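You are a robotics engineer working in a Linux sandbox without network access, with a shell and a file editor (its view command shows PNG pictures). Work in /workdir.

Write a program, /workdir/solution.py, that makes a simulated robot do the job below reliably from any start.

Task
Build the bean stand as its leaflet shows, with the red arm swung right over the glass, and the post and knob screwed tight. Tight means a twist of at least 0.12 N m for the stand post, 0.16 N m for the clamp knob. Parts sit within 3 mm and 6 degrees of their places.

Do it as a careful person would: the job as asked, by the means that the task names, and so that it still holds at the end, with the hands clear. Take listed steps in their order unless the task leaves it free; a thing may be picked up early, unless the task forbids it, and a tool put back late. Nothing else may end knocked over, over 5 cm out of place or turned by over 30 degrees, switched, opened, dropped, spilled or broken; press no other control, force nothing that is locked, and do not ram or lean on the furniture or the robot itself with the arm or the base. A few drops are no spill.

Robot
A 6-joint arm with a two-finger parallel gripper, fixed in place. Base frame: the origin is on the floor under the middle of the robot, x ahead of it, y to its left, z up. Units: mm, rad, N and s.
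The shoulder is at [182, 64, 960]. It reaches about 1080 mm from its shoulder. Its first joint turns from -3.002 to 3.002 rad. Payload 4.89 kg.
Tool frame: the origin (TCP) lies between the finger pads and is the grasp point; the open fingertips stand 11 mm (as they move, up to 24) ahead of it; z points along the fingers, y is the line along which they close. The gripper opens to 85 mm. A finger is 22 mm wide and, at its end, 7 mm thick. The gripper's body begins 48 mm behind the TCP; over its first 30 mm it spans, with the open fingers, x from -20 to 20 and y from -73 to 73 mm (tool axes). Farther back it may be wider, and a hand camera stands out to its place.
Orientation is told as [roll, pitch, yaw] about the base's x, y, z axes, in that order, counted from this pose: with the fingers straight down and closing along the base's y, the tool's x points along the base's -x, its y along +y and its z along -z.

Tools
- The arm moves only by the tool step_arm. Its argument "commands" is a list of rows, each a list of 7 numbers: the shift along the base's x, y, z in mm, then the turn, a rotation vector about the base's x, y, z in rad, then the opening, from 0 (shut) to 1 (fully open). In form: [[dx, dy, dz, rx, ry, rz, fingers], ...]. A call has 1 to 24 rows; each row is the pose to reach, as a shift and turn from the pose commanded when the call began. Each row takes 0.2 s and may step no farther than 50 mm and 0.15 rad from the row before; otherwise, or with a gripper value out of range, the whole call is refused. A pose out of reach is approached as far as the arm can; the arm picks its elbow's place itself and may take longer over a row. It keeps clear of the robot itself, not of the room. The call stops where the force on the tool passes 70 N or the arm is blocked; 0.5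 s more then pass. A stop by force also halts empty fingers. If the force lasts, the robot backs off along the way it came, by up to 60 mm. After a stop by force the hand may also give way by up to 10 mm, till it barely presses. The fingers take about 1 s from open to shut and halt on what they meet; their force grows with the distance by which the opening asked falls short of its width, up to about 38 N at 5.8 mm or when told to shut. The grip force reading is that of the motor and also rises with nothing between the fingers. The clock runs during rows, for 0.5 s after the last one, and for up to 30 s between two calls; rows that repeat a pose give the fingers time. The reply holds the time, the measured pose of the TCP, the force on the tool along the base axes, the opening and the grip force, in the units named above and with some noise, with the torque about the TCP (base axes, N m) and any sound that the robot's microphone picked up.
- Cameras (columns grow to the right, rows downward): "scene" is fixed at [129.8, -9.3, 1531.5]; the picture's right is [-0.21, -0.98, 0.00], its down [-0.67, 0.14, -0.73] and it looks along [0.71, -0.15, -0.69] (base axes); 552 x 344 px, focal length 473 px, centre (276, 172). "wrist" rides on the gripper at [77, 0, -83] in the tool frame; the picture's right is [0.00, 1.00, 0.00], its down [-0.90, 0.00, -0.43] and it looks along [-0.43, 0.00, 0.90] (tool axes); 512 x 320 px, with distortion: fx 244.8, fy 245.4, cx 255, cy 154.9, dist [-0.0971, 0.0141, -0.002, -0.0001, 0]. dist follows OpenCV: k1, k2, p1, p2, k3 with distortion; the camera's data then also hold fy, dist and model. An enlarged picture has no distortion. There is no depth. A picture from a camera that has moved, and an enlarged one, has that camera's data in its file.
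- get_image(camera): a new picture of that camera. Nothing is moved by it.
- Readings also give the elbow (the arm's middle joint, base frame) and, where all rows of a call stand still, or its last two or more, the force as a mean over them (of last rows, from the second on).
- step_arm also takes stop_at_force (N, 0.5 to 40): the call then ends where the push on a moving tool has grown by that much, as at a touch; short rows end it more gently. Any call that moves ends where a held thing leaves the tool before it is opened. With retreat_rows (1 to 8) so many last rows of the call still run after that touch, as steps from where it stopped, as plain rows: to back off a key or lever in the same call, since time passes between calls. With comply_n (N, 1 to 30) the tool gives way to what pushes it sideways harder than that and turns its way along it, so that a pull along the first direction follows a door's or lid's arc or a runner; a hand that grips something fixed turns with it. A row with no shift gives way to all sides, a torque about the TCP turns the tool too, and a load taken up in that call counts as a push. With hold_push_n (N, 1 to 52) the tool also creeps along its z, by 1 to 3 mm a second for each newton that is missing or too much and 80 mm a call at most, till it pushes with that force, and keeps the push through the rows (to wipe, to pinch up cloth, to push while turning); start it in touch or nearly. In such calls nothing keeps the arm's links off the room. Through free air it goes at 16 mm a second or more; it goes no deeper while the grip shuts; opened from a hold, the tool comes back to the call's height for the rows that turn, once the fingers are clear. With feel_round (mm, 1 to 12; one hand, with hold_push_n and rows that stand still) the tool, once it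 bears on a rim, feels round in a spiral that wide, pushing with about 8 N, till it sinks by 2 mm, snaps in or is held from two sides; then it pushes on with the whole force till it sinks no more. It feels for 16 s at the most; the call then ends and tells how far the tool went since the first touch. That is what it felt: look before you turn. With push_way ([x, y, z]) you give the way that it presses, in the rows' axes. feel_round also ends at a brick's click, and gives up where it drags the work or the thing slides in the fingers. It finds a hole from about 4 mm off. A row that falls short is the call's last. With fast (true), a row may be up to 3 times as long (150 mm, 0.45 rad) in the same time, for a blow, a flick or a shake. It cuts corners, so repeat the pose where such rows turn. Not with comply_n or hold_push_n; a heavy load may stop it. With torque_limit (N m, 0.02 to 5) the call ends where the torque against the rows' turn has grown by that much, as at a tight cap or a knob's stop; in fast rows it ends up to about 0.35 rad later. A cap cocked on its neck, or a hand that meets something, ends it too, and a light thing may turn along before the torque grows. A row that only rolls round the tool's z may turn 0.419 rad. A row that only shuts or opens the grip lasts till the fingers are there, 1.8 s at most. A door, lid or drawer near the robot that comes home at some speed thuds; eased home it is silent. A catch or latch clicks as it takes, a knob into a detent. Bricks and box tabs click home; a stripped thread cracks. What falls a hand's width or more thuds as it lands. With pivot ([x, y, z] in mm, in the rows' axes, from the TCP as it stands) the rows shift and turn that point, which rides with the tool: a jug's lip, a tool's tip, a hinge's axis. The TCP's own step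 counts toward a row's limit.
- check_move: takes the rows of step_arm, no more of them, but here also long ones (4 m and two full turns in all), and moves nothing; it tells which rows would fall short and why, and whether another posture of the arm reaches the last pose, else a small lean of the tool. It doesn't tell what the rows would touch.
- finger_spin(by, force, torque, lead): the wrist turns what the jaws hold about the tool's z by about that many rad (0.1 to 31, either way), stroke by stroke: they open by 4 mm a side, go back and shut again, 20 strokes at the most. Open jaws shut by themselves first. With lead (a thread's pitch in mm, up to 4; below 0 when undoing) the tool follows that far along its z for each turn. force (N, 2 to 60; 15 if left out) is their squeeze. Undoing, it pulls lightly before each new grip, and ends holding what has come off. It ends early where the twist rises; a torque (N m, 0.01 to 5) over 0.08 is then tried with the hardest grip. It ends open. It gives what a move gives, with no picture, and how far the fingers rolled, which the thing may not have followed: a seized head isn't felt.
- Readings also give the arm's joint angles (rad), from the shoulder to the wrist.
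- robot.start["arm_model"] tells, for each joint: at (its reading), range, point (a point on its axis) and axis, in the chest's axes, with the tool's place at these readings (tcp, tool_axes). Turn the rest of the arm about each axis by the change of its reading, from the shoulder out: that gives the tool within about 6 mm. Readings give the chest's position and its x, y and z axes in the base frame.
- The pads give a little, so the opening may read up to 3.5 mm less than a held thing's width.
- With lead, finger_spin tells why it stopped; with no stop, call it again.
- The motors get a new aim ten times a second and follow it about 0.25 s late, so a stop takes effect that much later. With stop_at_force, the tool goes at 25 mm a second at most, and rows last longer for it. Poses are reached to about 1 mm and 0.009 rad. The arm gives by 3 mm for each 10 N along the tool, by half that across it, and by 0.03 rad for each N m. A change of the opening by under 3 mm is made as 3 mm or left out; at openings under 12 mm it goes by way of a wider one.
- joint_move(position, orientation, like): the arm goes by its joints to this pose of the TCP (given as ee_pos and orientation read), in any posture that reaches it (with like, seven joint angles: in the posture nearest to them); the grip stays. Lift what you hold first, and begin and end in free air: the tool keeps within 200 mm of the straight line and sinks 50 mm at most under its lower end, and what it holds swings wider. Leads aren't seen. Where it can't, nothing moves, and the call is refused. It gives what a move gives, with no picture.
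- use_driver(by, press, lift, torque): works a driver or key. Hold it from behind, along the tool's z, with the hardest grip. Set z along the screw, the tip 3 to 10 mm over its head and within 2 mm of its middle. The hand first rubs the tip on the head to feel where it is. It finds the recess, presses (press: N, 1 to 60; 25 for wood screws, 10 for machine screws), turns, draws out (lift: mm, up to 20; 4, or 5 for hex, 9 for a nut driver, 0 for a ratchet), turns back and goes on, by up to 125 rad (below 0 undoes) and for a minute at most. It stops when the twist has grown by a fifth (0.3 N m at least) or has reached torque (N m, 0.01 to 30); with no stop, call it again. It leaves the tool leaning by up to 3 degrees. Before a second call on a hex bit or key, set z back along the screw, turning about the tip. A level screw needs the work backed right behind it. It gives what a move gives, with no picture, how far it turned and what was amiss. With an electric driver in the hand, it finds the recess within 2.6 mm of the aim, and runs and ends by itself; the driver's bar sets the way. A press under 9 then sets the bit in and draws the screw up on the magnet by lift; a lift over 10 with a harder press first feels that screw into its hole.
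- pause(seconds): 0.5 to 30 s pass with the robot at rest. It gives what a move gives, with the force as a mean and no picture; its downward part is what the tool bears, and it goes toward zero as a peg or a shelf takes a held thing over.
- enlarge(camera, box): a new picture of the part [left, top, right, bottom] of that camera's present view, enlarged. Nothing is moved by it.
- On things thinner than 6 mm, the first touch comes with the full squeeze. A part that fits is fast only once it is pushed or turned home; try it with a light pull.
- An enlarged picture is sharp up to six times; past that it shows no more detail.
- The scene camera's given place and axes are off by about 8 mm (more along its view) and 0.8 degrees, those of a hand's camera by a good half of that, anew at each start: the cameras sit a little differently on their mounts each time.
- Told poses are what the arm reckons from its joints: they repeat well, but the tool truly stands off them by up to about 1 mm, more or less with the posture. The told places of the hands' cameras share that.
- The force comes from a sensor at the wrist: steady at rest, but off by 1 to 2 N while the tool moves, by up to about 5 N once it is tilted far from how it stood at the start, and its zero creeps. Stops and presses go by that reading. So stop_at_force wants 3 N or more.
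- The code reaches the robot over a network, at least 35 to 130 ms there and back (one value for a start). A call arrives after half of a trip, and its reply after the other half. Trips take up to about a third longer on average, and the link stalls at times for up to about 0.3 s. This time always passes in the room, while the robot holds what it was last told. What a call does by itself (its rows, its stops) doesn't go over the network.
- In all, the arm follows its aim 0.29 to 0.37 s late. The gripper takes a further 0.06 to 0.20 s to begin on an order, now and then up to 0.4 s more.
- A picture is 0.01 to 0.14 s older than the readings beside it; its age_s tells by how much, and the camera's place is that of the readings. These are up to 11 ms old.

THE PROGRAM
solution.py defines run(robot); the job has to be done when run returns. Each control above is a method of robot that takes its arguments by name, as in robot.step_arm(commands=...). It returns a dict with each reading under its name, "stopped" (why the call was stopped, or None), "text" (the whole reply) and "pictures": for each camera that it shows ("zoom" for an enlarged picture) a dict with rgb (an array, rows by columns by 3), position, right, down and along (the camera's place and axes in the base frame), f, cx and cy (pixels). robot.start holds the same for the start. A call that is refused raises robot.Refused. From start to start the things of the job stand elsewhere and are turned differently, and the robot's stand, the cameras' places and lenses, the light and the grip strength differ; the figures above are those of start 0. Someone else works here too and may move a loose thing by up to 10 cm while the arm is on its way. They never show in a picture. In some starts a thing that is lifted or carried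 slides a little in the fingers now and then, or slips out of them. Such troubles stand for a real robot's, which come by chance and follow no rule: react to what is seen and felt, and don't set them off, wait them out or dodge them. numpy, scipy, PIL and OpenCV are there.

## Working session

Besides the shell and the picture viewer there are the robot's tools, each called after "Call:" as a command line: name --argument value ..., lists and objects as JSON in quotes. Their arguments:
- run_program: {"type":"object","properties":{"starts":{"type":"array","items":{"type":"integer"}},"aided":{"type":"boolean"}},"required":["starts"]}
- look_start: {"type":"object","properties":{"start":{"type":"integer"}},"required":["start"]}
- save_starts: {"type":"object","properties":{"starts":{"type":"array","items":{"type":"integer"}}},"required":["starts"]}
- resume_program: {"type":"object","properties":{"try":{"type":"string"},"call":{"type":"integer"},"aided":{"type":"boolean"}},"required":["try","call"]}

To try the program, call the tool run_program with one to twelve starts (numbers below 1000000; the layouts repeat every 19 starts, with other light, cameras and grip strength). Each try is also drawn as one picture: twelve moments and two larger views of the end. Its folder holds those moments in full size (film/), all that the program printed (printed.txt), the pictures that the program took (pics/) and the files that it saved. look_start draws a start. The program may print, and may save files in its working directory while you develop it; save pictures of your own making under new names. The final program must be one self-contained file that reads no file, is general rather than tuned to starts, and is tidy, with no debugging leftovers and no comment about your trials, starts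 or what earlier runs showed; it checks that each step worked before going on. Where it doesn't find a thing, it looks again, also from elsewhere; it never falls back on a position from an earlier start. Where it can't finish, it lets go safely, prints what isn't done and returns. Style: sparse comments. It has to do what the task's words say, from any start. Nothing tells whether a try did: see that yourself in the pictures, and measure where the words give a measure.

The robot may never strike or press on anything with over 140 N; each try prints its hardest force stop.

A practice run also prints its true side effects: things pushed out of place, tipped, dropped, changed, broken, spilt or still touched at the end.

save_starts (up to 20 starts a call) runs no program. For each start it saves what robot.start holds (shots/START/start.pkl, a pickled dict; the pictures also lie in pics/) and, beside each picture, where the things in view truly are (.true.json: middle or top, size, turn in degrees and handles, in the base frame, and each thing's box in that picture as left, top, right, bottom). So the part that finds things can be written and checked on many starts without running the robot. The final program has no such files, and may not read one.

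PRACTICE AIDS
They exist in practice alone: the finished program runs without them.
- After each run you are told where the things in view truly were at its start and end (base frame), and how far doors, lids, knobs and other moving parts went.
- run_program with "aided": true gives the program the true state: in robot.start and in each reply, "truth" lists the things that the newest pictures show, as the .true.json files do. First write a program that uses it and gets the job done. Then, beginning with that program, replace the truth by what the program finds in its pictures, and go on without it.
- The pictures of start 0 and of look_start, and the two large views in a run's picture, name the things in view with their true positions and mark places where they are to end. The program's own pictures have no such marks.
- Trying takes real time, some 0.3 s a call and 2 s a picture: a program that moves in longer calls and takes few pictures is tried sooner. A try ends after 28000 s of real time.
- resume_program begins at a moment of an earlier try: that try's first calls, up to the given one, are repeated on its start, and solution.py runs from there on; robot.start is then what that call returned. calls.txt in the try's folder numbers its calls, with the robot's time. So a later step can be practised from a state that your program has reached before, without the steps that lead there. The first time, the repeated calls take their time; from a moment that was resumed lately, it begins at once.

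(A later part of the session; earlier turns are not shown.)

Call:
run_program --starts '[101,102,103,104,105,106,107]'

```text
start 101: the program ran to its end; ended at 1175 s after 645 calls; force stops 0; side effects: none; picture: runs/059_start101/film.png
truly, at the start (base frame, mm): stand base middle [842.0, 159.0, 741.0], turned 130.0 degrees; glass cradle middle [936.0, -121.0, 742.0], turned -36.0 degrees; measuring glass middle [925.0, 10.0, 763.0], turned -95.0 degrees; spacer sleeve middle [510.0, 173.0, 745.0], turned 163.0 degrees; swing arm middle [728.0, 90.0, 741.0], turned -38.0 degrees; bean hopper middle [700.0, 262.0, 778.0], turned -45.0 degrees; stopper rod middle [649.0, 211.0, 806.0], turned -45.0 degrees; hopper cover middle [791.0, -56.0, 742.0], turned -44.0 degrees; stand post middle [608.0, 170.0, 800.0], turned -45.0 degrees; clamp knob middle [638.0, 27.0, 741.0], turned -6.0 degrees
truly, at the end (base frame, mm): stand base middle [841.0, 158.0, 741.0], turned 130.0 degrees; glass cradle middle [812.0, 193.0, 756.0], turned 15.0 degrees; measuring glass middle [812.0, 192.0, 781.0], turned -82.0 degrees; spacer sleeve middle [876.0, 116.0, 830.0], turned -156.0 degrees; swing arm middle [842.0, 157.0, 854.0], turned 129.0 degrees; bean hopper middle [813.0, 193.0, 868.0], turned -52.0 degrees; stopper rod middle [813.0, 194.0, 900.0], turned -48.0 degrees; hopper cover middle [812.0, 193.0, 917.0], turned -25.0 degrees; stand post middle [876.0, 116.0, 810.0], turned -72.0 degrees; clamp knob middle [876.0, 116.0, 878.0], turned 14.0 degrees; bean stand leaflet middle [1008.0, 241.0, 863.0], turned -46.0 degrees; green bulb adapter middle [514.0, 299.0, 777.0], turned -45.0 degrees
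truly, parts that move: brown mailer left inner wall turns from 90 (shut) to 0 (open) degrees: 0 at the start, 0 to 0 on the way, 0 at the end; brown mailer left wall top turns from 90 (shut) to 0 (open) degrees: 0 at the start, 0 to 0 on the way, 0 at the end; brown mailer left outer wall turns from 90 (shut) to 0 (open) degrees: -0 at the start, -0 to -0 on the way, -0 at the end; brown mailer left back ear turns from 90 (shut) to 0 (open) degrees: 0 at the start, 0 to 0 on the way, 0 at the end; brown mailer left lid wing turns from 90 (shut) to 0 (open) degrees: 0 at the start, 0 to 0 on the way, 0 at the end
Trouble: the knob is not where it was expected.
The bean stand is built.

start 102: the program ran to its end; ended at 1128 s after 598 calls; force stops 0; side effects: none; picture: runs/059_start102/film.png
truly, at the start (base frame, mm): stand base middle [861.0, 149.0, 741.0], turned -46.0 degrees; glass cradle middle [878.0, -156.0, 742.0], turned 116.0 degrees; measuring glass middle [943.0, -73.0, 763.0], turned 11.0 degrees; spacer sleeve middle [828.0, -97.0, 745.0], turned 45.0 degrees; swing arm middle [767.0, 36.0, 741.0], turned 112.0 degrees; bean hopper middle [575.0, 110.0, 772.0], turned -13.0 degrees; stopper rod middle [684.0, 175.0, 806.0], turned -45.0 degrees; hopper cover middle [1033.0, -10.0, 742.0], turned 100.0 degrees; stand post middle [643.0, 134.0, 800.0], turned -45.0 degrees; clamp knob middle [677.0, -23.0, 741.0], turned 82.0 degrees; dome night light middle [371.0, 329.0, 773.0], turned -45.0 degrees; yellow bulb adapter middle [428.0, 385.0, 777.0], turned -45.0 degrees; red bulb middle [432.0, 268.0, 772.0], turned -45.0 degrees; blue bulb middle [489.0, 325.0, 772.0], turned -45.0 degrees; blue bulb adapter middle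 [493.0, 207.0, 777.0], turned -45.0 degrees; green bulb adapter middle [549.0, 264.0, 777.0], turned -45.0 degrees
truly, at the end (base frame, mm): stand base middle [861.0, 149.0, 741.0], turned -46.0 degrees; glass cradle middle [892.0, 117.0, 756.0], turned -150.0 degrees; measuring glass middle [892.0, 117.0, 781.0], turned 23.0 degrees; spacer sleeve middle [823.0, 189.0, 830.0], turned 63.0 degrees; swing arm middle [860.0, 150.0, 854.0], turned -47.0 degrees; bean hopper middle [891.0, 116.0, 868.0], turned -12.0 degrees; stopper rod middle [891.0, 115.0, 900.0], turned -50.0 degrees; hopper cover middle [892.0, 114.0, 917.0], turned 107.0 degrees; stand post middle [823.0, 189.0, 810.0], turned -63.0 degrees; clamp knob middle [823.0, 189.0, 878.0], turned 96.0 degrees; bean stand leaflet middle [1044.0, 217.0, 863.0], turned -47.0 degrees
truly, parts that move: brown mailer left inner wall turns from 90 (shut) to 0 (open) degrees: 0 at the start, 0 to 0 on the way, 0 at the end; brown mailer left wall top turns from 90 (shut) to 0 (open) degrees: 0 at the start, 0 to 0 on the way, 0 at the end; brown mailer left outer wall turns from 90 (shut) to 0 (open) degrees: -0 at the start, -0 to -0 on the way, -0 at the end; brown mailer left back ear turns from 90 (shut) to 0 (open) degrees: 0 at the start, 0 to 0 on the way, 0 at the end; brown mailer left front ear turns from 90 (shut) to 0 (open) degrees: -0 at the start, -0 to -0 on the way, -0 at the end; brown mailer left lid wing turns from 90 (shut) to 0 (open) degrees: 0 at the start, 0 to 0 on the way, 0 at the end
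The bean stand is built.

start 103: the program ran to its end; ended at 1205 s after 592 calls; force stops 0; side effects: none; picture: runs/059_start103/film.png
truly, at the start (base frame, mm): stand base middle [752.0, 150.0, 741.0], turned -53.0 degrees; glass cradle middle [970.0, -49.0, 742.0], turned -31.0 degrees; measuring glass middle [871.0, -65.0, 763.0], turned 133.0 degrees; spacer sleeve middle [566.0, 107.0, 745.0], turned -89.0 degrees; swing arm middle [712.0, 7.0, 741.0], turned -73.0 degrees; bean hopper middle [535.0, 262.0, 772.0], turned 5.0 degrees; stopper rod middle [578.0, 211.0, 806.0], turned -45.0 degrees; hopper cover middle [674.0, -107.0, 742.0], turned -171.0 degrees; stand post middle [537.0, 170.0, 800.0], turned -45.0 degrees; clamp knob middle [608.0, -28.0, 741.0], turned -172.0 degrees
truly, at the end (base frame, mm): stand base middle [751.0, 151.0, 741.0], turned -53.0 degrees; glass cradle middle [777.0, 115.0, 756.0], turned -65.0 degrees; measuring glass middle [777.0, 115.0, 781.0], turned 145.0 degrees; spacer sleeve middle [718.0, 195.0, 830.0], turned -38.0 degrees; swing arm middle [750.0, 152.0, 854.0], turned -53.0 degrees; bean hopper middle [778.0, 115.0, 868.0], turned 19.0 degrees; stopper rod middle [778.0, 114.0, 900.0], turned -54.0 degrees; hopper cover middle [779.0, 114.0, 917.0], turned -150.0 degrees; stand post middle [718.0, 195.0, 810.0], turned -33.0 degrees; clamp knob middle [718.0, 195.0, 878.0], turned -96.0 degrees; bean stand leaflet middle [862.0, 319.0, 863.0], turned -49.0 degrees
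truly, parts that move: brown mailer left inner wall turns from 90 (shut) to 0 (open) degrees: 0 at the start, 0 to 0 on the way, 0 at the end; brown mailer left wall top turns from 90 (shut) to 0 (open) degrees: 0 at the start, 0 to 0 on the way, 0 at the end; brown mailer left front ear turns from 90 (shut) to 0 (open) degrees: -0 at the start, -0 to -0 on the way, -0 at the end; brown mailer left outer wall turns from 90 (shut) to 0 (open) degrees: -0 at the start, -0 to -0 on the way, -0 at the end; brown mailer left back ear turns from 90 (shut) to 0 (open) degrees: 0 at the start, 0 to 0 on the way, 0 at the end; brown mailer left lid wing turns from 90 (shut) to 0 (open) degrees: 0 at the start, 0 to 0 on the way, 0 at the end
Trouble: the part slipped out of the fingers.
Trouble: the knob is not where it was expected.
The bean stand is built.

start 104: the program ran to its end; ended at 989 s after 501 calls; force stops 0; side effects: none; picture: runs/059_start104/film.png
truly, at the start (base frame, mm): stand base middle [860.0, 6.0, 741.0], turned 149.0 degrees; glass cradle middle [933.0, -220.0, 742.0], turned -63.0 degrees; measuring glass middle [796.0, -135.0, 763.0], turned -117.0 degrees; spacer sleeve middle [716.0, -164.0, 745.0], turned 88.0 degrees; swing arm middle [679.0, -61.0, 741.0], turned 14.0 degrees; bean hopper middle [521.0, 60.0, 772.0], turned -93.0 degrees; stopper rod middle [649.0, 69.0, 806.0], turned -45.0 degrees; hopper cover middle [1047.0, -192.0, 742.0], turned -67.0 degrees; stand post middle [608.0, 28.0, 800.0], turned -45.0 degrees; clamp knob middle [735.0, -227.0, 741.0], turned 132.0 degrees; yellow bulb adapter middle [392.0, 279.0, 777.0], turned -45.0 degrees; dome night light middle [336.0, 223.0, 773.0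], turned -45.0 degrees; blue bulb middle [453.0, 218.0, 772.0], turned -45.0 degrees; red bulb middle [397.0, 162.0, 772.0], turned -45.0 degrees; green bulb adapter middle [514.0, 158.0, 777.0], turned -45.0 degrees; blue bulb adapter middle [457.0, 101.0, 777.0], turned -45.0 degrees
truly, at the end (base frame, mm): stand base middle [860.0, 6.0, 741.0], turned 149.0 degrees; glass cradle middle [822.0, 29.0, 756.0], turned -48.0 degrees; measuring glass middle [822.0, 29.0, 781.0], turned -105.0 degrees; spacer sleeve middle [907.0, -22.0, 830.0], turned 161.0 degrees; swing arm middle [862.0, 5.0, 854.0], turned 149.0 degrees; bean hopper middle [822.0, 29.0, 868.0], turned -61.0 degrees; stopper rod middle [821.0, 29.0, 900.0], turned -46.0 degrees; hopper cover middle [821.0, 29.0, 917.0], turned -64.0 degrees; stand post middle [907.0, -22.0, 810.0], turned -74.0 degrees; clamp knob middle [907.0, -22.0, 878.0], turned 151.0 degrees; bean stand leaflet middle [970.0, 158.0, 863.0], turned -45.0 degrees; green bulb adapter middle [514.0, 158.0, 777.0], turned -45.0 degrees
truly, parts that move: brown mailer left inner wall turns from 90 (shut) to 0 (open) degrees: 0 at the start, 0 to 0 on the way, 0 at the end; brown mailer left wall top turns from 90 (shut) to 0 (open) degrees: 0 at the start, 0 to 0 on the way, 0 at the end; brown mailer left outer wall turns from 90 (shut) to 0 (open) degrees: -0 at the start, -0 to -0 on the way, -0 at the end; brown mailer left back ear turns from 90 (shut) to 0 (open) degrees: 0 at the start, 0 to 0 on the way, 0 at the end; brown mailer left lid wing turns from 90 (shut) to 0 (open) degrees: 0 at the start, 0 to 0 on the way, 0 at the end
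The bean stand is built.

start 105: the program ran to its end; ended at 1110 s after 574 calls; force stops 0; side effects: none; picture: runs/059_start105/film.png
truly, at the start (base frame, mm): stand base middle [911.0, -59.0, 741.0], turned -46.0 degrees; glass cradle middle [997.0, -252.0, 742.0], turned -117.0 degrees; measuring glass middle [897.0, -190.0, 763.0], turned 51.0 degrees; spacer sleeve middle [891.0, -276.0, 745.0], turned 66.0 degrees; swing arm middle [776.0, -111.0, 741.0], turned -58.0 degrees; bean hopper middle [610.0, -60.0, 772.0], turned -106.0 degrees; stopper rod middle [684.0, 34.0, 806.0], turned -45.0 degrees; hopper cover middle [786.0, -289.0, 742.0], turned -111.0 degrees; stand post middle [643.0, -7.0, 800.0], turned -45.0 degrees; clamp knob middle [703.0, -154.0, 741.0], turned -168.0 degrees; lamp strip leaflet middle [657.0, 473.0, 863.0], turned -45.0 degrees; yellow bulb adapter middle [428.0, 244.0, 777.0], turned -45.0 degrees; blue bulb middle [489.0, 183.0, 772.0], turned -45.0 degrees; dome night light middle [371.0, 187.0, 773.0], turned -45.0 degrees; green bulb adapter middle [549.0, 122.0, 777.0], turned -45.0 degrees; red bulb middle [432.0, 127.0, 772.0], turned -45.0 degrees
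truly, at the end (base frame, mm): stand base middle [911.0, -59.0, 741.0], turned -46.0 degrees; glass cradle middle [944.0, -92.0, 756.0], turned -154.0 degrees; measuring glass middle [944.0, -92.0, 781.0], turned 58.0 degrees; spacer sleeve middle [873.0, -20.0, 830.0], turned 79.0 degrees; swing arm middle [910.0, -58.0, 854.0], turned -46.0 degrees; bean hopper middle [943.0, -92.0, 868.0], turned -100.0 degrees; stopper rod middle [943.0, -93.0, 900.0], turned -50.0 degrees; hopper cover middle [944.0, -93.0, 917.0], turned -93.0 degrees; stand post middle [873.0, -20.0, 810.0], turned 70.0 degrees; clamp knob middle [873.0, -20.0, 878.0], turned -158.0 degrees; bean stand leaflet middle [1009.0, 103.0, 863.0], turned -49.0 degrees; lens box middle [1057.0, -315.0, 739.0], turned 43.0 degrees
truly, parts that move: brown mailer left inner wall turns from 90 (shut) to 0 (open) degrees: 0 at the start, 0 to 0 on the way, 0 at the end; brown mailer left wall top turns from 90 (shut) to 0 (open) degrees: 0 at the start, 0 to 0 on the way, 0 at the end; brown mailer left back ear turns from 90 (shut) to 0 (open) degrees: 0 at the start, 0 to 0 on the way, 0 at the end; brown mailer left outer wall turns from 90 (shut) to 0 (open) degrees: -0 at the start, -0 to -0 on the way, -0 at the end; brown mailer left front ear turns from 90 (shut) to 0 (open) degrees: -0 at the start, -0 to -0 on the way, -0 at the end
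The bean stand is built.

start 106: the program ran to its end; ended at 953 s after 462 calls; force stops 0; side effects: none; picture: runs/059_start106/film.png
truly, at the start (base frame, mm): stand base middle [825.0, 231.0, 741.0], turned -68.0 degrees; glass cradle middle [808.0, -52.0, 742.0], turned -149.0 degrees; measuring glass middle [943.0, 94.0, 763.0], turned 133.0 degrees; spacer sleeve middle [575.0, 310.0, 745.0], turned 45.0 degrees; swing arm middle [700.0, 105.0, 741.0], turned 50.0 degrees; bean hopper middle [699.0, 427.0, 772.0], turned 124.0 degrees; stopper rod middle [649.0, 281.0, 806.0], turned -45.0 degrees; hopper cover middle [853.0, 36.0, 742.0], turned -33.0 degrees; stand post middle [608.0, 240.0, 800.0], turned -45.0 degrees; clamp knob middle [756.0, 20.0, 741.0], turned 134.0 degrees
truly, at the end (base frame, mm): stand base middle [824.0, 231.0, 741.0], turned -68.0 degrees; glass cradle middle [842.0, 189.0, 756.0], turned -79.0 degrees; measuring glass middle [842.0, 190.0, 781.0], turned 144.0 degrees; spacer sleeve middle [804.0, 282.0, 830.0], turned 76.0 degrees; swing arm middle [824.0, 233.0, 854.0], turned -67.0 degrees; bean hopper middle [842.0, 190.0, 868.0], turned 106.0 degrees; stopper rod middle [843.0, 189.0, 900.0], turned -54.0 degrees; hopper cover middle [843.0, 189.0, 917.0], turned -23.0 degrees; stand post middle [804.0, 282.0, 810.0], turned -60.0 degrees; clamp knob middle [804.0, 282.0, 878.0], turned 159.0 degrees; bean stand leaflet middle [985.0, 356.0, 863.0], turned -45.0 degrees
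truly, parts that move: brown mailer left inner wall turns from 90 (shut) to 0 (open) degrees: 0 at the start, 0 to 0 on the way, 0 at the end; brown mailer left wall top turns from 90 (shut) to 0 (open) degrees: 0 at the start, 0 to 0 on the way, 0 at the end; brown mailer left front ear turns from 90 (shut) to 0 (open) degrees: -0 at the start, -0 to -0 on the way, -0 at the end; brown mailer left outer wall turns from 90 (shut) to 0 (open) degrees: -0 at the start, -0 to -0 on the way, -0 at the end; brown mailer left back ear turns from 90 (shut) to 0 (open) degrees: 0 at the start, 0 to 0 on the way, 0 at the end
The bean stand is built.

start 107: the program ran to its end; ended at 1043 s after 540 calls; force stops 0; side effects: none; picture: runs/059_start107/film.png
truly, at the start (base frame, mm): stand base middle [903.0, 67.0, 741.0], turned -63.0 degrees; glass cradle middle [1070.0, -40.0, 742.0], turned 26.0 degrees; measuring glass middle [920.0, -193.0, 763.0], turned -80.0 degrees; spacer sleeve middle [624.0, 65.0, 745.0], turned -28.0 degrees; swing arm middle [795.0, -4.0, 741.0], turned -52.0 degrees; bean hopper middle [643.0, 173.0, 772.0], turned 52.0 degrees; stopper rod middle [720.0, 140.0, 806.0], turned -45.0 degrees; hopper cover middle [786.0, -119.0, 742.0], turned 149.0 degrees; stand post middle [679.0, 99.0, 800.0], turned -45.0 degrees; clamp knob middle [723.0, -70.0, 741.0], turned -39.0 degrees; red bulb middle [467.0, 233.0, 772.0], turned -45.0 degrees; blue bulb middle [524.0, 289.0, 772.0], turned -45.0 degrees; blue bulb adapter middle [528.0, 172.0, 777.0], turned -45.0 degrees; green bulb adapter middle [585.0, 228.0, 777.0], turned -45.0 degrees; dome night light middle [407.0, 293.0, 773.0], turned -45.0 degrees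; yellow bulb adapter middle [463.0, 350.0, 777.0], turned -45.0 degrees
truly, at the end (base frame, mm): stand base middle [902.0, 67.0, 741.0], turned -63.0 degrees; glass cradle middle [923.0, 27.0, 756.0], turned 21.0 degrees; measuring glass middle [922.0, 27.0, 781.0], turned -65.0 degrees; spacer sleeve middle [877.0, 116.0, 830.0], turned -53.0 degrees; swing arm middle [902.0, 68.0, 854.0], turned -63.0 degrees; bean hopper middle [923.0, 26.0, 868.0], turned 55.0 degrees; stopper rod middle [923.0, 25.0, 900.0], turned -52.0 degrees; hopper cover middle [923.0, 26.0, 917.0], turned 163.0 degrees; stand post middle [877.0, 116.0, 810.0], turned -50.0 degrees; clamp knob middle [877.0, 115.0, 878.0], turned 7.0 degrees; bean stand leaflet middle [1071.0, 200.0, 863.0], turned -46.0 degrees
truly, parts that move: brown mailer left inner wall turns from 90 (shut) to 0 (open) degrees: 0 at the start, 0 to 0 on the way, 0 at the end; brown mailer left wall top turns from 90 (shut) to 0 (open) degrees: 0 at the start, 0 to 0 on the way, 0 at the end; brown mailer left outer wall turns from 90 (shut) to 0 (open) degrees: -0 at the start, -0 to -0 on the way, -0 at the end; brown mailer left front ear turns from 90 (shut) to 0 (open) degrees: -0 at the start, -0 to -0 on the way, -0 at the end; brown mailer left lid wing turns from 90 (shut) to 0 (open) degrees: 0 at the start, 0 to 0 on the way, 0 at the end
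The bean stand is built.
```

View /workdir/runs/059_start103/film.png

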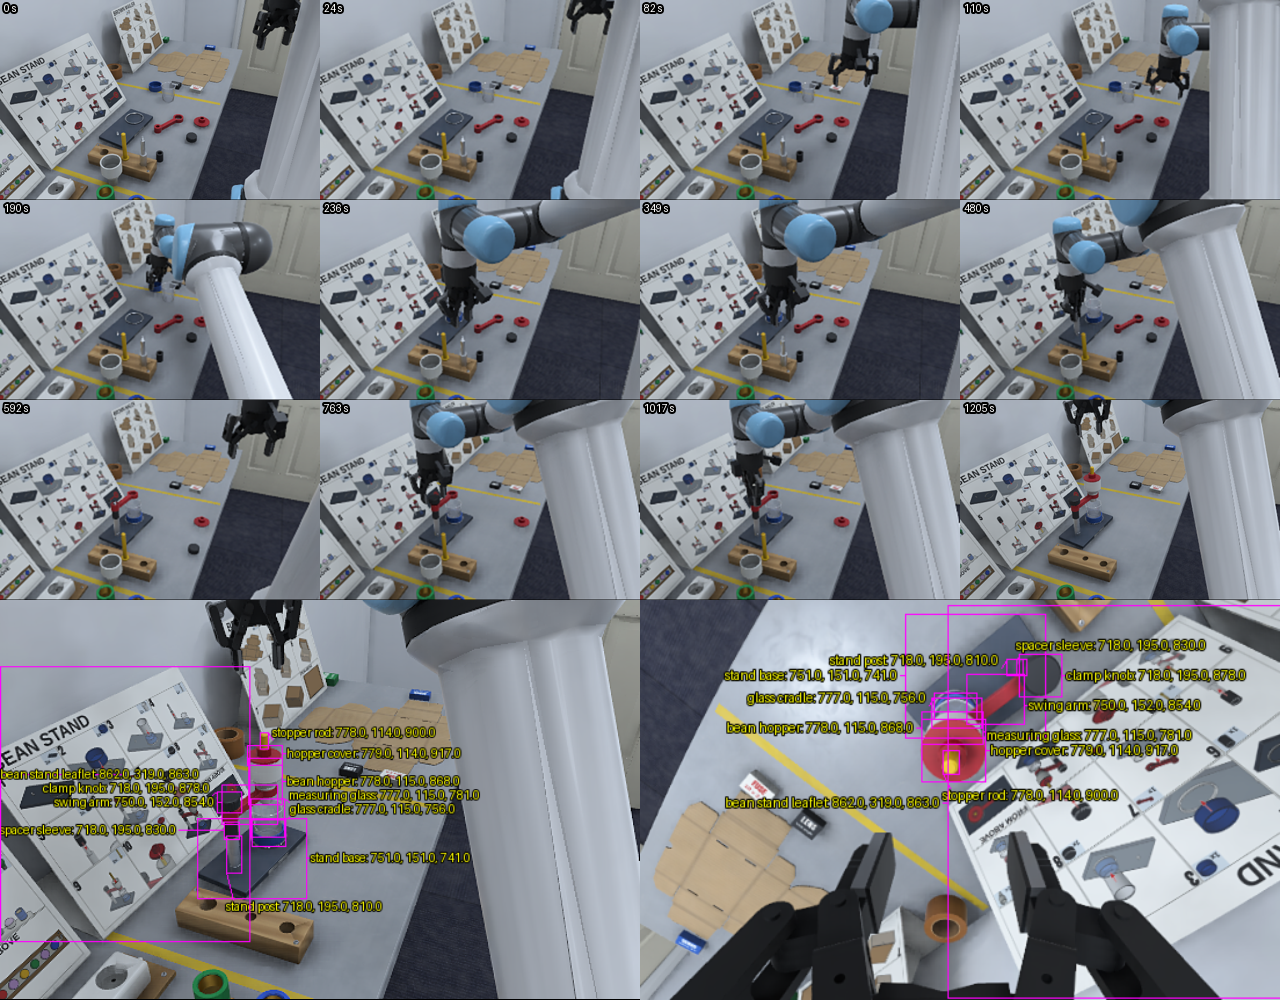

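```bash
cd /workdir; ls runs/059_start103 runs/059_start103/film; cmp solution.py v/final_b.py && echo same
```

```text
runs/059_start103:
calls.txt
film
film.png
pics
printed.txt
solution.py

runs/059_start103/film:
00_0s.png
01_24s.png
02_82s.png
03_110s.png
04_190s.png
05_236s.png
06_349s.png
07_480s.png
08_592s.png
09_763s.png
10_1017s.png
11_1205s.png
same
```

```bash
cd /workdir && python3 - <<'E'
import re
L=[l.split() for l in open('runs/059_start103/calls.txt')]
s=''.join({'step_arm':'.','get_image':'G','enlarge':'z','finger_spin':'F','pause':'p'}.get(l[3],'?') for l in L)
for m in re.finditer(r'(\.{1,2}G){6,}',s): print(m.start()+1,L[m.start()][1],m.end(),L[m.end()-1][1])
print(s)
E
ls runs/059_start103/pics | grep png | sed -n '55,110p' | tr '\n' ' '
```

```text
1 0.9 49 47.7
135 253.4 165 295.6
288 588.1 318 626.6
..G.G.G.G.G.G.G.G.G.G.G.G.G.G.G.G.G.G.G.G.G.G.G.G.zz.zz.zz.zz.zz.z.z.z.zz.zz...G.G.G..zG..z..zz.z....z...zG..z..zz.z....z...zG..z.......G.G.G.G.G.G.G.G.G.G.G.G.G.G.G.z.z..z..z...zz.z..FF..z...z...ppppp..pp.pp.pp.pp.pp.pp.pp.pp.pp.pp.pp..zz..zG..z..zz.z....z..zG..z..zzz.z....z...zG..z.....G.G.G.G.G.G.G.G.G.G.G.G.G.G.G.z.z..z..z...zz.z..FFF..ppppp..pp.pp.pp.pp.pp.pp.pp.pp.pp.pp.pp.pp.pp.pp.pp...ppppp..pp.pp.pp.pp.pp...z..zzz..z......zzz..z......zzz..z...ppppp..pp.pp.pp.pp.pp.pp..zz.zzz..z......zzz..z...ppppp..pp..zz..zzz..zG..z...zz.z....z...zG..z..zz.z....z..zz..zG..z...zzz.z....z..zz..
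125_wrist.png 129_zoom.png 132_zoom.png 133_zoom.png 135_zoom.png 141_zoom.png 146_zoom.png 147_wrist.png 150_zoom.png 159_wrist.png 161_wrist.png 163_wrist.png 165_wrist.png 168_wrist.png 170_wrist.png 172_wrist.png 174_wrist.png 176_wrist.png 178_wrist.png 180_wrist.png 182_wrist.png 185_wrist.png 187_wrist.png 189_wrist.png 192_zoom.png 194_zoom.png 198_zoom.png 201_zoom.png 205_zoom.png 206_zoom.png 208_zoom.png 217_zoom.png 221_zoom.png 269_zoom.png 270_zoom.png 273_zoom.png 274_wrist.png 277_zoom.png 280_zoom.png 281_zoom.png 283_zoom.png 289_zoom.png 292_zoom.png 293_wrist.png 296_zoom.png 299_zoom.png 300_zoom.png 301_zoom.png 304_zoom.png 309_zoom.png 313_zoom.png 314_wrist.png 317_zoom.png 323_wrist.png 326_wrist.png 328_wrist.png 
```

```bash
cd /workdir && python3 - <<'E'
import cv2,numpy as np
ims=[cv2.putText(cv2.resize(cv2.imread(f'runs/059_start103/pics/{n}.png'),(420,262)),n,(4,18),0,0.6,(255,0,255),2) for n in ('146_zoom','147_wrist','150_zoom','163_wrist','192_zoom','194_zoom')]
cv2.imwrite('v/a.png',np.vstack([np.hstack(ims[:3]),np.hstack(ims[3:])]))
E
```

```text
(no output)
```

View /workdir/v/a.png

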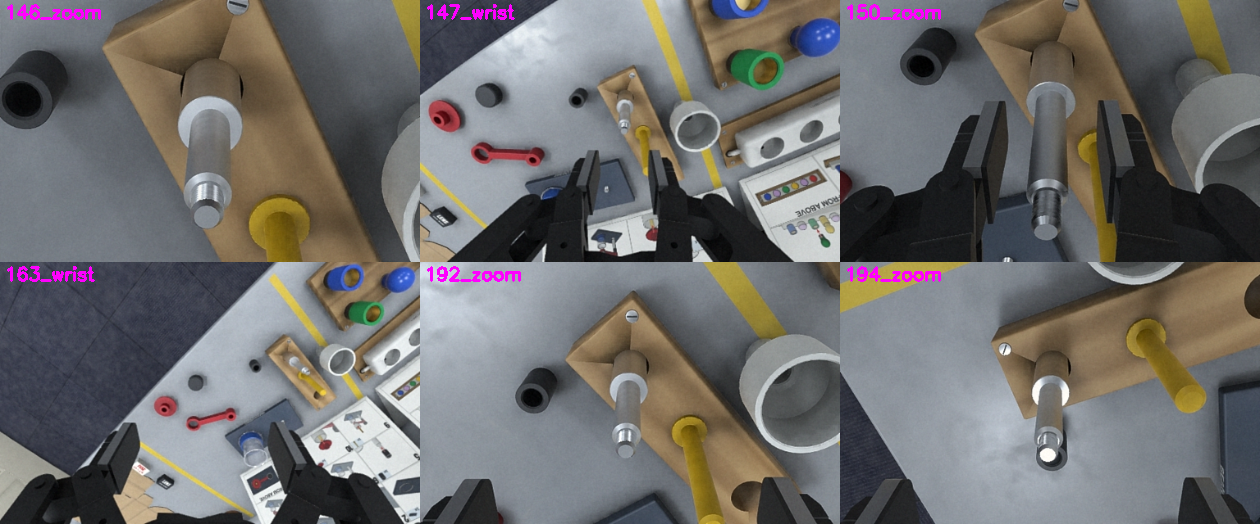

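Call:
run_program --starts '[1208,2417,3626,4835,6044,7253,8462,9671,10880,12089]'

```text
start 1208: the program ran to its end; ended at 1021 s after 486 calls; force stops 0; side effects: none; picture: runs/060_start1208/film.png
truly, at the start (base frame, mm): stand base middle [825.0, 231.0, 741.0], turned -68.0 degrees; glass cradle middle [808.0, -52.0, 742.0], turned -149.0 degrees; measuring glass middle [943.0, 94.0, 763.0], turned 133.0 degrees; spacer sleeve middle [575.0, 310.0, 745.0], turned 45.0 degrees; swing arm middle [700.0, 105.0, 741.0], turned 50.0 degrees; bean hopper middle [699.0, 427.0, 772.0], turned 124.0 degrees; stopper rod middle [649.0, 281.0, 806.0], turned -45.0 degrees; hopper cover middle [853.0, 36.0, 742.0], turned -33.0 degrees; stand post middle [608.0, 240.0, 800.0], turned -45.0 degrees; clamp knob middle [756.0, 20.0, 741.0], turned 134.0 degrees; dome night light middle [336.0, 435.0, 773.0], turned -45.0 degrees; red bulb middle [397.0, 374.0, 772.0], turned -45.0 degrees; yellow bulb adapter middle [392.0, 491.0, 777.0], turned -45.0 degrees; blue bulb middle [453.0, 431.0, 772.0], turned -45.0 degrees; blue bulb adapter middle [458.0, 313.0, 777.0], turned -45.0 degrees; green bulb adapter middle [514.0, 370.0, 777.0], turned -45.0 degrees
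truly, at the end (base frame, mm): stand base middle [824.0, 231.0, 741.0], turned -68.0 degrees; glass cradle middle [841.0, 190.0, 756.0], turned -79.0 degrees; measuring glass middle [841.0, 190.0, 781.0], turned 140.0 degrees; spacer sleeve middle [803.0, 282.0, 830.0], turned 81.0 degrees; swing arm middle [824.0, 233.0, 854.0], turned -68.0 degrees; bean hopper middle [841.0, 190.0, 868.0], turned 111.0 degrees; stopper rod middle [841.0, 189.0, 900.0], turned -56.0 degrees; hopper cover middle [841.0, 189.0, 917.0], turned -22.0 degrees; stand post middle [803.0, 282.0, 810.0], turned -60.0 degrees; clamp knob middle [803.0, 282.0, 878.0], turned 157.0 degrees; bean stand leaflet middle [985.0, 356.0, 863.0], turned -45.0 degrees
truly, parts that move: brown mailer left inner wall turns from 90 (shut) to 0 (open) degrees: 0 at the start, 0 to 0 on the way, 0 at the end; brown mailer left wall top turns from 90 (shut) to 0 (open) degrees: 0 at the start, 0 to 0 on the way, 0 at the end; brown mailer left front ear turns from 90 (shut) to 0 (open) degrees: -0 at the start, -0 to -0 on the way, -0 at the end; brown mailer left outer wall turns from 90 (shut) to 0 (open) degrees: -0 at the start, -0 to -0 on the way, -0 at the end; brown mailer left back ear turns from 90 (shut) to 0 (open) degrees: 0 at the start, 0 to 0 on the way, 0 at the end
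The bean stand is built.

start 2417: the program ran to its end; ended at 1086 s after 496 calls; force stops 0; side effects: none; picture: runs/060_start2417/film.png
truly, at the start (base frame, mm): stand base middle [791.0, 67.0, 741.0], turned -38.0 degrees; glass cradle middle [999.0, -140.0, 742.0], turned 173.0 degrees; measuring glass middle [951.0, -38.0, 763.0], turned -58.0 degrees; spacer sleeve middle [734.0, -44.0, 745.0], turned -5.0 degrees; swing arm middle [626.0, 12.0, 741.0], turned -59.0 degrees; bean hopper middle [506.0, 15.0, 772.0], turned 123.0 degrees; stopper rod middle [578.0, 140.0, 806.0], turned -45.0 degrees; hopper cover middle [783.0, -104.0, 742.0], turned 111.0 degrees; stand post middle [537.0, 99.0, 800.0], turned -45.0 degrees; clamp knob middle [687.0, -127.0, 741.0], turned -26.0 degrees; green bulb adapter middle [443.0, 228.0, 777.0], turned -45.0 degrees; blue bulb adapter middle [387.0, 172.0, 777.0], turned -45.0 degrees; blue bulb middle [383.0, 289.0, 772.0], turned -45.0 degrees; bean stand leaflet middle [898.0, 228.0, 863.0], turned -45.0 degrees; red bulb middle [326.0, 233.0, 772.0], turned -45.0 degrees; yellow bulb adapter middle [322.0, 350.0, 777.0], turned -45.0 degrees
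truly, at the end (base frame, mm): stand base middle [790.0, 67.0, 741.0], turned -38.0 degrees; glass cradle middle [826.0, 38.0, 756.0], turned 138.0 degrees; measuring glass middle [826.0, 38.0, 781.0], turned -77.0 degrees; spacer sleeve middle [747.0, 100.0, 830.0], turned 63.0 degrees; swing arm middle [788.0, 67.0, 854.0], turned -39.0 degrees; bean hopper middle [826.0, 38.0, 868.0], turned 131.0 degrees; stopper rod middle [826.0, 37.0, 900.0], turned -53.0 degrees; hopper cover middle [827.0, 36.0, 917.0], turned 123.0 degrees; stand post middle [747.0, 100.0, 810.0], turned -66.0 degrees; clamp knob middle [747.0, 100.0, 878.0], turned -10.0 degrees; bean stand leaflet middle [898.0, 228.0, 863.0], turned -45.0 degrees; lens box middle [951.0, -209.0, 739.0], turned 43.0 degrees
truly, parts that move: brown mailer left back ear turns from 90 (shut) to 0 (open) degrees: 0 at the start, 0 to 0 on the way, 0 at the end; brown mailer left lid wing turns from 90 (shut) to 0 (open) degrees: 0 at the start, 0 to 0 on the way, 0 at the end; brown mailer left inner wall turns from 90 (shut) to 0 (open) degrees: 0 at the start, 0 to 0 on the way, 0 at the end; brown mailer left wall top turns from 90 (shut) to 0 (open) degrees: 0 at the start, 0 to 0 on the way, 0 at the end; brown mailer left outer wall turns from 90 (shut) to 0 (open) degrees: -0 at the start, -0 to -0 on the way, -0 at the end; brown mailer left front ear turns from 90 (shut) to 0 (open) degrees: -0 at the start, -0 to -0 on the way, -0 at the end
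The bean stand is built.

start 3626: the simulator could not run this start; take another

start 4835: the program ran to its end; ended at 1007 s after 456 calls; force stops 0; side effects: none; picture: runs/060_start4835/film.png
truly, at the start (base frame, mm): stand base middle [860.0, 6.0, 741.0], turned 149.0 degrees; glass cradle middle [933.0, -220.0, 742.0], turned -63.0 degrees; measuring glass middle [796.0, -135.0, 763.0], turned -117.0 degrees; spacer sleeve middle [716.0, -164.0, 745.0], turned 88.0 degrees; swing arm middle [679.0, -61.0, 741.0], turned 14.0 degrees; bean hopper middle [521.0, 60.0, 772.0], turned -93.0 degrees; stopper rod middle [649.0, 69.0, 806.0], turned -45.0 degrees; hopper cover middle [1047.0, -192.0, 742.0], turned -67.0 degrees; stand post middle [608.0, 28.0, 800.0], turned -45.0 degrees; clamp knob middle [735.0, -227.0, 741.0], turned 132.0 degrees; blue bulb adapter middle [457.0, 101.0, 777.0], turned -45.0 degrees; green bulb adapter middle [514.0, 158.0, 777.0], turned -45.0 degrees; red bulb middle [397.0, 162.0, 772.0], turned -45.0 degrees; blue bulb middle [453.0, 218.0, 772.0], turned -45.0 degrees; dome night light middle [336.0, 223.0, 773.0], turned -45.0 degrees
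truly, at the end (base frame, mm): stand base middle [860.0, 6.0, 741.0], turned 149.0 degrees; glass cradle middle [821.0, 29.0, 756.0], turned -48.0 degrees; measuring glass middle [821.0, 29.0, 781.0], turned -105.0 degrees; spacer sleeve middle [907.0, -22.0, 830.0], turned 118.0 degrees; swing arm middle [861.0, 5.0, 854.0], turned 149.0 degrees; bean hopper middle [821.0, 29.0, 868.0], turned -63.0 degrees; stopper rod middle [821.0, 29.0, 900.0], turned -46.0 degrees; hopper cover middle [821.0, 29.0, 917.0], turned -64.0 degrees; stand post middle [907.0, -22.0, 810.0], turned -74.0 degrees; clamp knob middle [907.0, -22.0, 878.0], turned 157.0 degrees; bean stand leaflet middle [970.0, 158.0, 863.0], turned -45.0 degrees; green bulb adapter middle [514.0, 158.0, 777.0], turned -45.0 degrees
truly, parts that move: brown mailer left inner wall turns from 90 (shut) to 0 (open) degrees: 0 at the start, 0 to 0 on the way, 0 at the end; brown mailer left wall top turns from 90 (shut) to 0 (open) degrees: 0 at the start, 0 to 0 on the way, 0 at the end; brown mailer left outer wall turns from 90 (shut) to 0 (open) degrees: -0 at the start, -0 to -0 on the way, -0 at the end; brown mailer left back ear turns from 90 (shut) to 0 (open) degrees: 0 at the start, 0 to 0 on the way, 0 at the end; brown mailer left lid wing turns from 90 (shut) to 0 (open) degrees: 0 at the start, 0 to 0 on the way, 0 at the end
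The bean stand is built.

start 6044: the simulator could not run this start; take another

start 7253: the program ran to its end; ended at 1118 s after 522 calls; force stops 0; side effects: none; picture: runs/060_start7253/film.png
truly, at the start (base frame, mm): stand base middle [855.0, 15.0, 741.0], turned 127.0 degrees; glass cradle middle [1015.0, -108.0, 742.0], turned 118.0 degrees; measuring glass middle [843.0, -251.0, 763.0], turned 23.0 degrees; spacer sleeve middle [681.0, 222.0, 745.0], turned 135.0 degrees; swing arm middle [742.0, -53.0, 741.0], turned -74.0 degrees; bean hopper middle [509.0, 13.0, 772.0], turned -92.0 degrees; stopper rod middle [649.0, 69.0, 806.0], turned -45.0 degrees; hopper cover middle [807.0, -156.0, 742.0], turned 66.0 degrees; stand post middle [608.0, 28.0, 800.0], turned -45.0 degrees; clamp knob middle [628.0, -99.0, 741.0], turned 100.0 degrees
truly, at the end (base frame, mm): stand base middle [855.0, 15.0, 741.0], turned 127.0 degrees; glass cradle middle [828.0, 50.0, 756.0], turned 96.0 degrees; measuring glass middle [828.0, 49.0, 781.0], turned 44.0 degrees; spacer sleeve middle [887.0, -29.0, 830.0], turned 139.0 degrees; swing arm middle [855.0, 13.0, 854.0], turned 127.0 degrees; bean hopper middle [827.0, 50.0, 868.0], turned -83.0 degrees; stopper rod middle [827.0, 50.0, 900.0], turned -45.0 degrees; hopper cover middle [826.0, 50.0, 917.0], turned 81.0 degrees; stand post middle [888.0, -29.0, 810.0], turned -74.0 degrees; clamp knob middle [888.0, -29.0, 878.0], turned 120.0 degrees; bean stand leaflet middle [950.0, 183.0, 863.0], turned -45.0 degrees; green bulb adapter middle [514.0, 158.0, 777.0], turned -45.0 degrees
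truly, parts that move: brown mailer left inner wall turns from 90 (shut) to 0 (open) degrees: 0 at the start, 0 to 0 on the way, 0 at the end; brown mailer left wall top turns from 90 (shut) to 0 (open) degrees: 0 at the start, 0 to 0 on the way, 0 at the end; brown mailer left outer wall turns from 90 (shut) to 0 (open) degrees: -0 at the start, -0 to -0 on the way, -0 at the end; brown mailer left back ear turns from 90 (shut) to 0 (open) degrees: 0 at the start, 0 to 0 on the way, 0 at the end; brown mailer left lid wing turns from 90 (shut) to 0 (open) degrees: 0 at the start, 0 to 0 on the way, 0 at the end; brown mailer left front ear turns from 90 (shut) to 0 (open) degrees: -0 at the start, -0 to -0 on the way, -0 at the end
Trouble: the knob is not where it was expected.
The bean stand is built.

start 8462: the program ran to its end; ended at 1105 s after 512 calls; force stops 0; side effects: none; picture: runs/060_start8462/film.png
truly, at the start (base frame, mm): stand base middle [861.0, 149.0, 741.0], turned -46.0 degrees; glass cradle middle [878.0, -156.0, 742.0], turned 116.0 degrees; measuring glass middle [943.0, -73.0, 763.0], turned 11.0 degrees; spacer sleeve middle [828.0, -97.0, 745.0], turned 45.0 degrees; swing arm middle [767.0, 36.0, 741.0], turned 112.0 degrees; bean hopper middle [575.0, 110.0, 772.0], turned -13.0 degrees; stopper rod middle [684.0, 175.0, 806.0], turned -45.0 degrees; hopper cover middle [1033.0, -10.0, 742.0], turned 100.0 degrees; stand post middle [643.0, 134.0, 800.0], turned -45.0 degrees; clamp knob middle [677.0, -23.0, 741.0], turned 82.0 degrees; green bulb adapter middle [549.0, 264.0, 777.0], turned -45.0 degrees; blue bulb adapter middle [493.0, 207.0, 777.0], turned -45.0 degrees; blue bulb middle [489.0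, 325.0, 772.0], turned -45.0 degrees; red bulb middle [432.0, 268.0, 772.0], turned -45.0 degrees; yellow bulb adapter middle [428.0, 385.0, 777.0], turned -45.0 degrees; dome night light middle [371.0, 329.0, 773.0], turned -45.0 degrees
truly, at the end (base frame, mm): stand base middle [861.0, 149.0, 741.0], turned -47.0 degrees; glass cradle middle [893.0, 117.0, 756.0], turned -158.0 degrees; measuring glass middle [893.0, 117.0, 781.0], turned 23.0 degrees; spacer sleeve middle [824.0, 189.0, 830.0], turned 60.0 degrees; swing arm middle [860.0, 150.0, 854.0], turned -47.0 degrees; bean hopper middle [893.0, 116.0, 868.0], turned -13.0 degrees; stopper rod middle [893.0, 115.0, 900.0], turned -50.0 degrees; hopper cover middle [894.0, 115.0, 917.0], turned 107.0 degrees; stand post middle [824.0, 189.0, 810.0], turned -59.0 degrees; clamp knob middle [824.0, 189.0, 878.0], turned 97.0 degrees; bean stand leaflet middle [1044.0, 217.0, 863.0], turned -47.0 degrees
truly, parts that move: brown mailer left inner wall turns from 90 (shut) to 0 (open) degrees: 0 at the start, 0 to 0 on the way, 0 at the end; brown mailer left wall top turns from 90 (shut) to 0 (open) degrees: 0 at the start, 0 to 0 on the way, 0 at the end; brown mailer left outer wall turns from 90 (shut) to 0 (open) degrees: -0 at the start, -0 to -0 on the way, -0 at the end; brown mailer left back ear turns from 90 (shut) to 0 (open) degrees: 0 at the start, 0 to 0 on the way, 0 at the end; brown mailer left front ear turns from 90 (shut) to 0 (open) degrees: -0 at the start, -0 to -0 on the way, -0 at the end; brown mailer left lid wing turns from 90 (shut) to 0 (open) degrees: 0 at the start, 0 to 0 on the way, 0 at the end
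The bean stand is built.

start 9671: the simulator could not run this start; take another

start 10880: the simulator could not run this start; take another

start 12089: the program ran to its end; ended at 1011 s after 449 calls; force stops 0; side effects: none; picture: runs/060_start12089/film.png
truly, at the start (base frame, mm): stand base middle [843.0, 71.0, 741.0], turned -45.0 degrees; glass cradle middle [853.0, -135.0, 742.0], turned 78.0 degrees; measuring glass middle [923.0, -64.0, 763.0], turned 12.0 degrees; spacer sleeve middle [690.0, 62.0, 745.0], turned -139.0 degrees; swing arm middle [761.0, -46.0, 741.0], turned 158.0 degrees; bean hopper middle [613.0, 197.0, 772.0], turned 104.0 degrees; stopper rod middle [649.0, 140.0, 806.0], turned -45.0 degrees; hopper cover middle [697.0, -142.0, 742.0], turned -74.0 degrees; stand post middle [608.0, 99.0, 800.0], turned -45.0 degrees; clamp knob middle [631.0, -2.0, 741.0], turned 69.0 degrees; green bulb adapter middle [514.0, 228.0, 777.0], turned -45.0 degrees; blue bulb middle [453.0, 289.0, 772.0], turned -45.0 degrees; yellow bulb adapter middle [392.0, 350.0, 777.0], turned -45.0 degrees; blue bulb adapter middle [458.0, 172.0, 777.0], turned -45.0 degrees; red bulb middle [397.0, 233.0, 772.0], turned -45.0 degrees; dome night light middle [336.0, 293.0, 773.0], turned -45.0 degrees
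truly, at the end (base frame, mm): stand base middle [842.0, 71.0, 741.0], turned -45.0 degrees; glass cradle middle [874.0, 38.0, 756.0], turned 157.0 degrees; measuring glass middle [875.0, 39.0, 781.0], turned 18.0 degrees; spacer sleeve middle [804.0, 110.0, 830.0], turned -106.0 degrees; swing arm middle [841.0, 72.0, 854.0], turned -45.0 degrees; bean hopper middle [874.0, 39.0, 868.0], turned 119.0 degrees; stopper rod middle [875.0, 38.0, 900.0], turned -52.0 degrees; hopper cover middle [875.0, 38.0, 917.0], turned -57.0 degrees; stand post middle [803.0, 110.0, 810.0], turned -65.0 degrees; clamp knob middle [803.0, 110.0, 878.0], turned 111.0 degrees; bean stand leaflet middle [938.0, 228.0, 863.0], turned -43.0 degrees; lens box middle [1022.0, -209.0, 739.0], turned 43.0 degrees
truly, parts that move: brown mailer left inner wall turns from 90 (shut) to 0 (open) degrees: 0 at the start, 0 to 0 on the way, 0 at the end; brown mailer left wall top turns from 90 (shut) to 0 (open) degrees: 0 at the start, 0 to 0 on the way, 0 at the end; brown mailer left outer wall turns from 90 (shut) to 0 (open) degrees: -0 at the start, -0 to -0 on the way, -0 at the end; brown mailer left back ear turns from 90 (shut) to 0 (open) degrees: 0 at the start, 0 to 0 on the way, 0 at the end
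The bean stand is built.
```

```bash
cd /workdir; ls -d runs/060_*; for s in 3626 6044 9671 10880; do ls -la runs/060_start$s 2>/dev/null | head; done; free -m; dmesg 2>/dev/null | tail -5; cat /sys/fs/cgroup/memory.events 2>/dev/null; cat /sys/fs/cgroup/memory.peak 2>/dev/null; cat dev/t30.py; cat dev/replay.py
```

```text
runs/060_start10880
runs/060_start1208
runs/060_start12089
runs/060_start2417
runs/060_start3626
runs/060_start4835
runs/060_start6044
runs/060_start7253
runs/060_start8462
runs/060_start9671
total 116
drwxr-xr-x   4 agent agent   4096 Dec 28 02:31 .
drwxr-xr-x 154 agent agent   4096 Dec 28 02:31 ..
drwxr-xr-x   2 agent agent   4096 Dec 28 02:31 .link
drwxr-xr-x   2 agent agent   4096 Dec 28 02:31 pics
-rw-r--r--   1 agent agent      0 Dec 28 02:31 printed.txt
-rw-r--r--   1 agent agent 102278 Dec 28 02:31 solution.py
total 116
drwxr-xr-x   4 agent agent   4096 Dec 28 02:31 .
drwxr-xr-x 154 agent agent   4096 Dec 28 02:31 ..
drwxr-xr-x   2 agent agent   4096 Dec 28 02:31 .link
drwxr-xr-x   2 agent agent   4096 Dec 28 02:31 pics
-rw-r--r--   1 agent agent      0 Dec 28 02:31 printed.txt
-rw-r--r--   1 agent agent 102278 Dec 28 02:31 solution.py
total 116
drwxr-xr-x   4 agent agent   4096 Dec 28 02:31 .
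drwxr-xr-x 154 agent agent   4096 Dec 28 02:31 ..
drwxr-xr-x   2 agent agent   4096 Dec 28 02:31 .link
drwxr-xr-x   2 agent agent   4096 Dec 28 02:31 pics
-rw-r--r--   1 agent agent      0 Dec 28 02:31 printed.txt
-rw-r--r--   1 agent agent 102278 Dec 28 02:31 solution.py
total 116
drwxr-xr-x   4 agent agent   4096 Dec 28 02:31 .
drwxr-xr-x 154 agent agent   4096 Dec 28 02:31 ..
drwxr-xr-x   2 agent agent   4096 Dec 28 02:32 .link
drwxr-xr-x   2 agent agent   4096 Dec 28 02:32 pics
-rw-r--r--   1 agent agent      0 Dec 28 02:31 printed.txt
-rw-r--r--   1 agent agent 102278 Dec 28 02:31 solution.py
               total        used        free      shared  buff/cache   available
Mem:            3984         373        3568          13         289        3611
Swap:              0           0           0
exec(open('/workdir/dev/replay.py').read())
r=Replay('053_start88',88); job=Job(r); job.begin()
fx=[job.fixtures.copy()]
job.frames['cradle']=job.home('cradle'); job.done.append('cradle')
r.skip_to(117); r.trace=[]
_nf=job.note_fixtures
def nf(rows):
    _nf(rows); fx.append(job.fixtures.copy())
job.note_fixtures=nf
job.survey(['glass'])
pickle.dump(dict(fx=fx,trace=[(n,t.at,t.axes,o) for n,t,o in r.trace],frames={n:(f.at,f.axes) for n,f in job.frames.items()},error=job.mount.error,bench=job.bench,white=job.white),open('/workdir/v/r88.pkl','wb'))
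exec(open('/workdir/dev/lib.py').read())
def log(*a): print(*[round(float(x),2) if isinstance(x,(float,np.floating)) else x for x in a],flush=True)
def note(kind,name,pic,shape,frame,share,others,*more): log('  ',kind,name,frame.at,share,*more)
def keep_close(*a): pass
def true_middle(n): return ''
def off_truth(n,f): return f.at
class Replay:
    Refused=RuntimeError
    def __init__(self,run,start):
        self.start=pickle.load(open(f'/workdir/shots/{start}/start.pkl','rb'))
        self.files=[f for f in sorted(glob.glob(f'/workdir/runs/{run}/pics/*.json')) if not os.path.basename(f).startswith('000')]
        self.reading=dict(self.start,stopped=None,text=''); self.trace=[]
        self.tool=Frame(np.array(self.start['ee_pos'],float),Rotation.from_euler('xyz',self.start['orientation']).as_matrix()@FINGERS_DOWN)
    def skip_to(self,n): self.files=[f for f in self.files if int(os.path.basename(f)[:3])>=n]
    def step_arm(self,commands,**k):
        t0=self.tool
        for r in commands:
            self.tool=Frame(t0.at+r[:3],spin(r[3:6])@t0.axes); self.trace.append((os.path.basename(self.files[0])[:3] if self.files else '',self.tool,r[6]*85))
        e=Rotation.from_matrix(self.tool.axes@FINGERS_DOWN).as_euler('xyz')
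        self.reading=dict(self.reading,ee_pos=self.tool.at.tolist(),orientation=e.tolist(),grip_width=r[6]*85)
        return self.reading
    def next(self,kind):
        f=self.files.pop(0); d=json.load(open(f)); d['rgb']=cv2.imread(f[:-4]+'png')[...,::-1]
        off=np.linalg.norm(self.tool.outer(LENS_AT)-d['position'])
        if kind not in f or off>5: print('MISMATCH',kind,f,off)
        return dict(self.reading,pictures={kind:d})
    def get_image(self,camera): return self.next('wrist')
    def enlarge(self,camera,box): return self.next('zoom')
```

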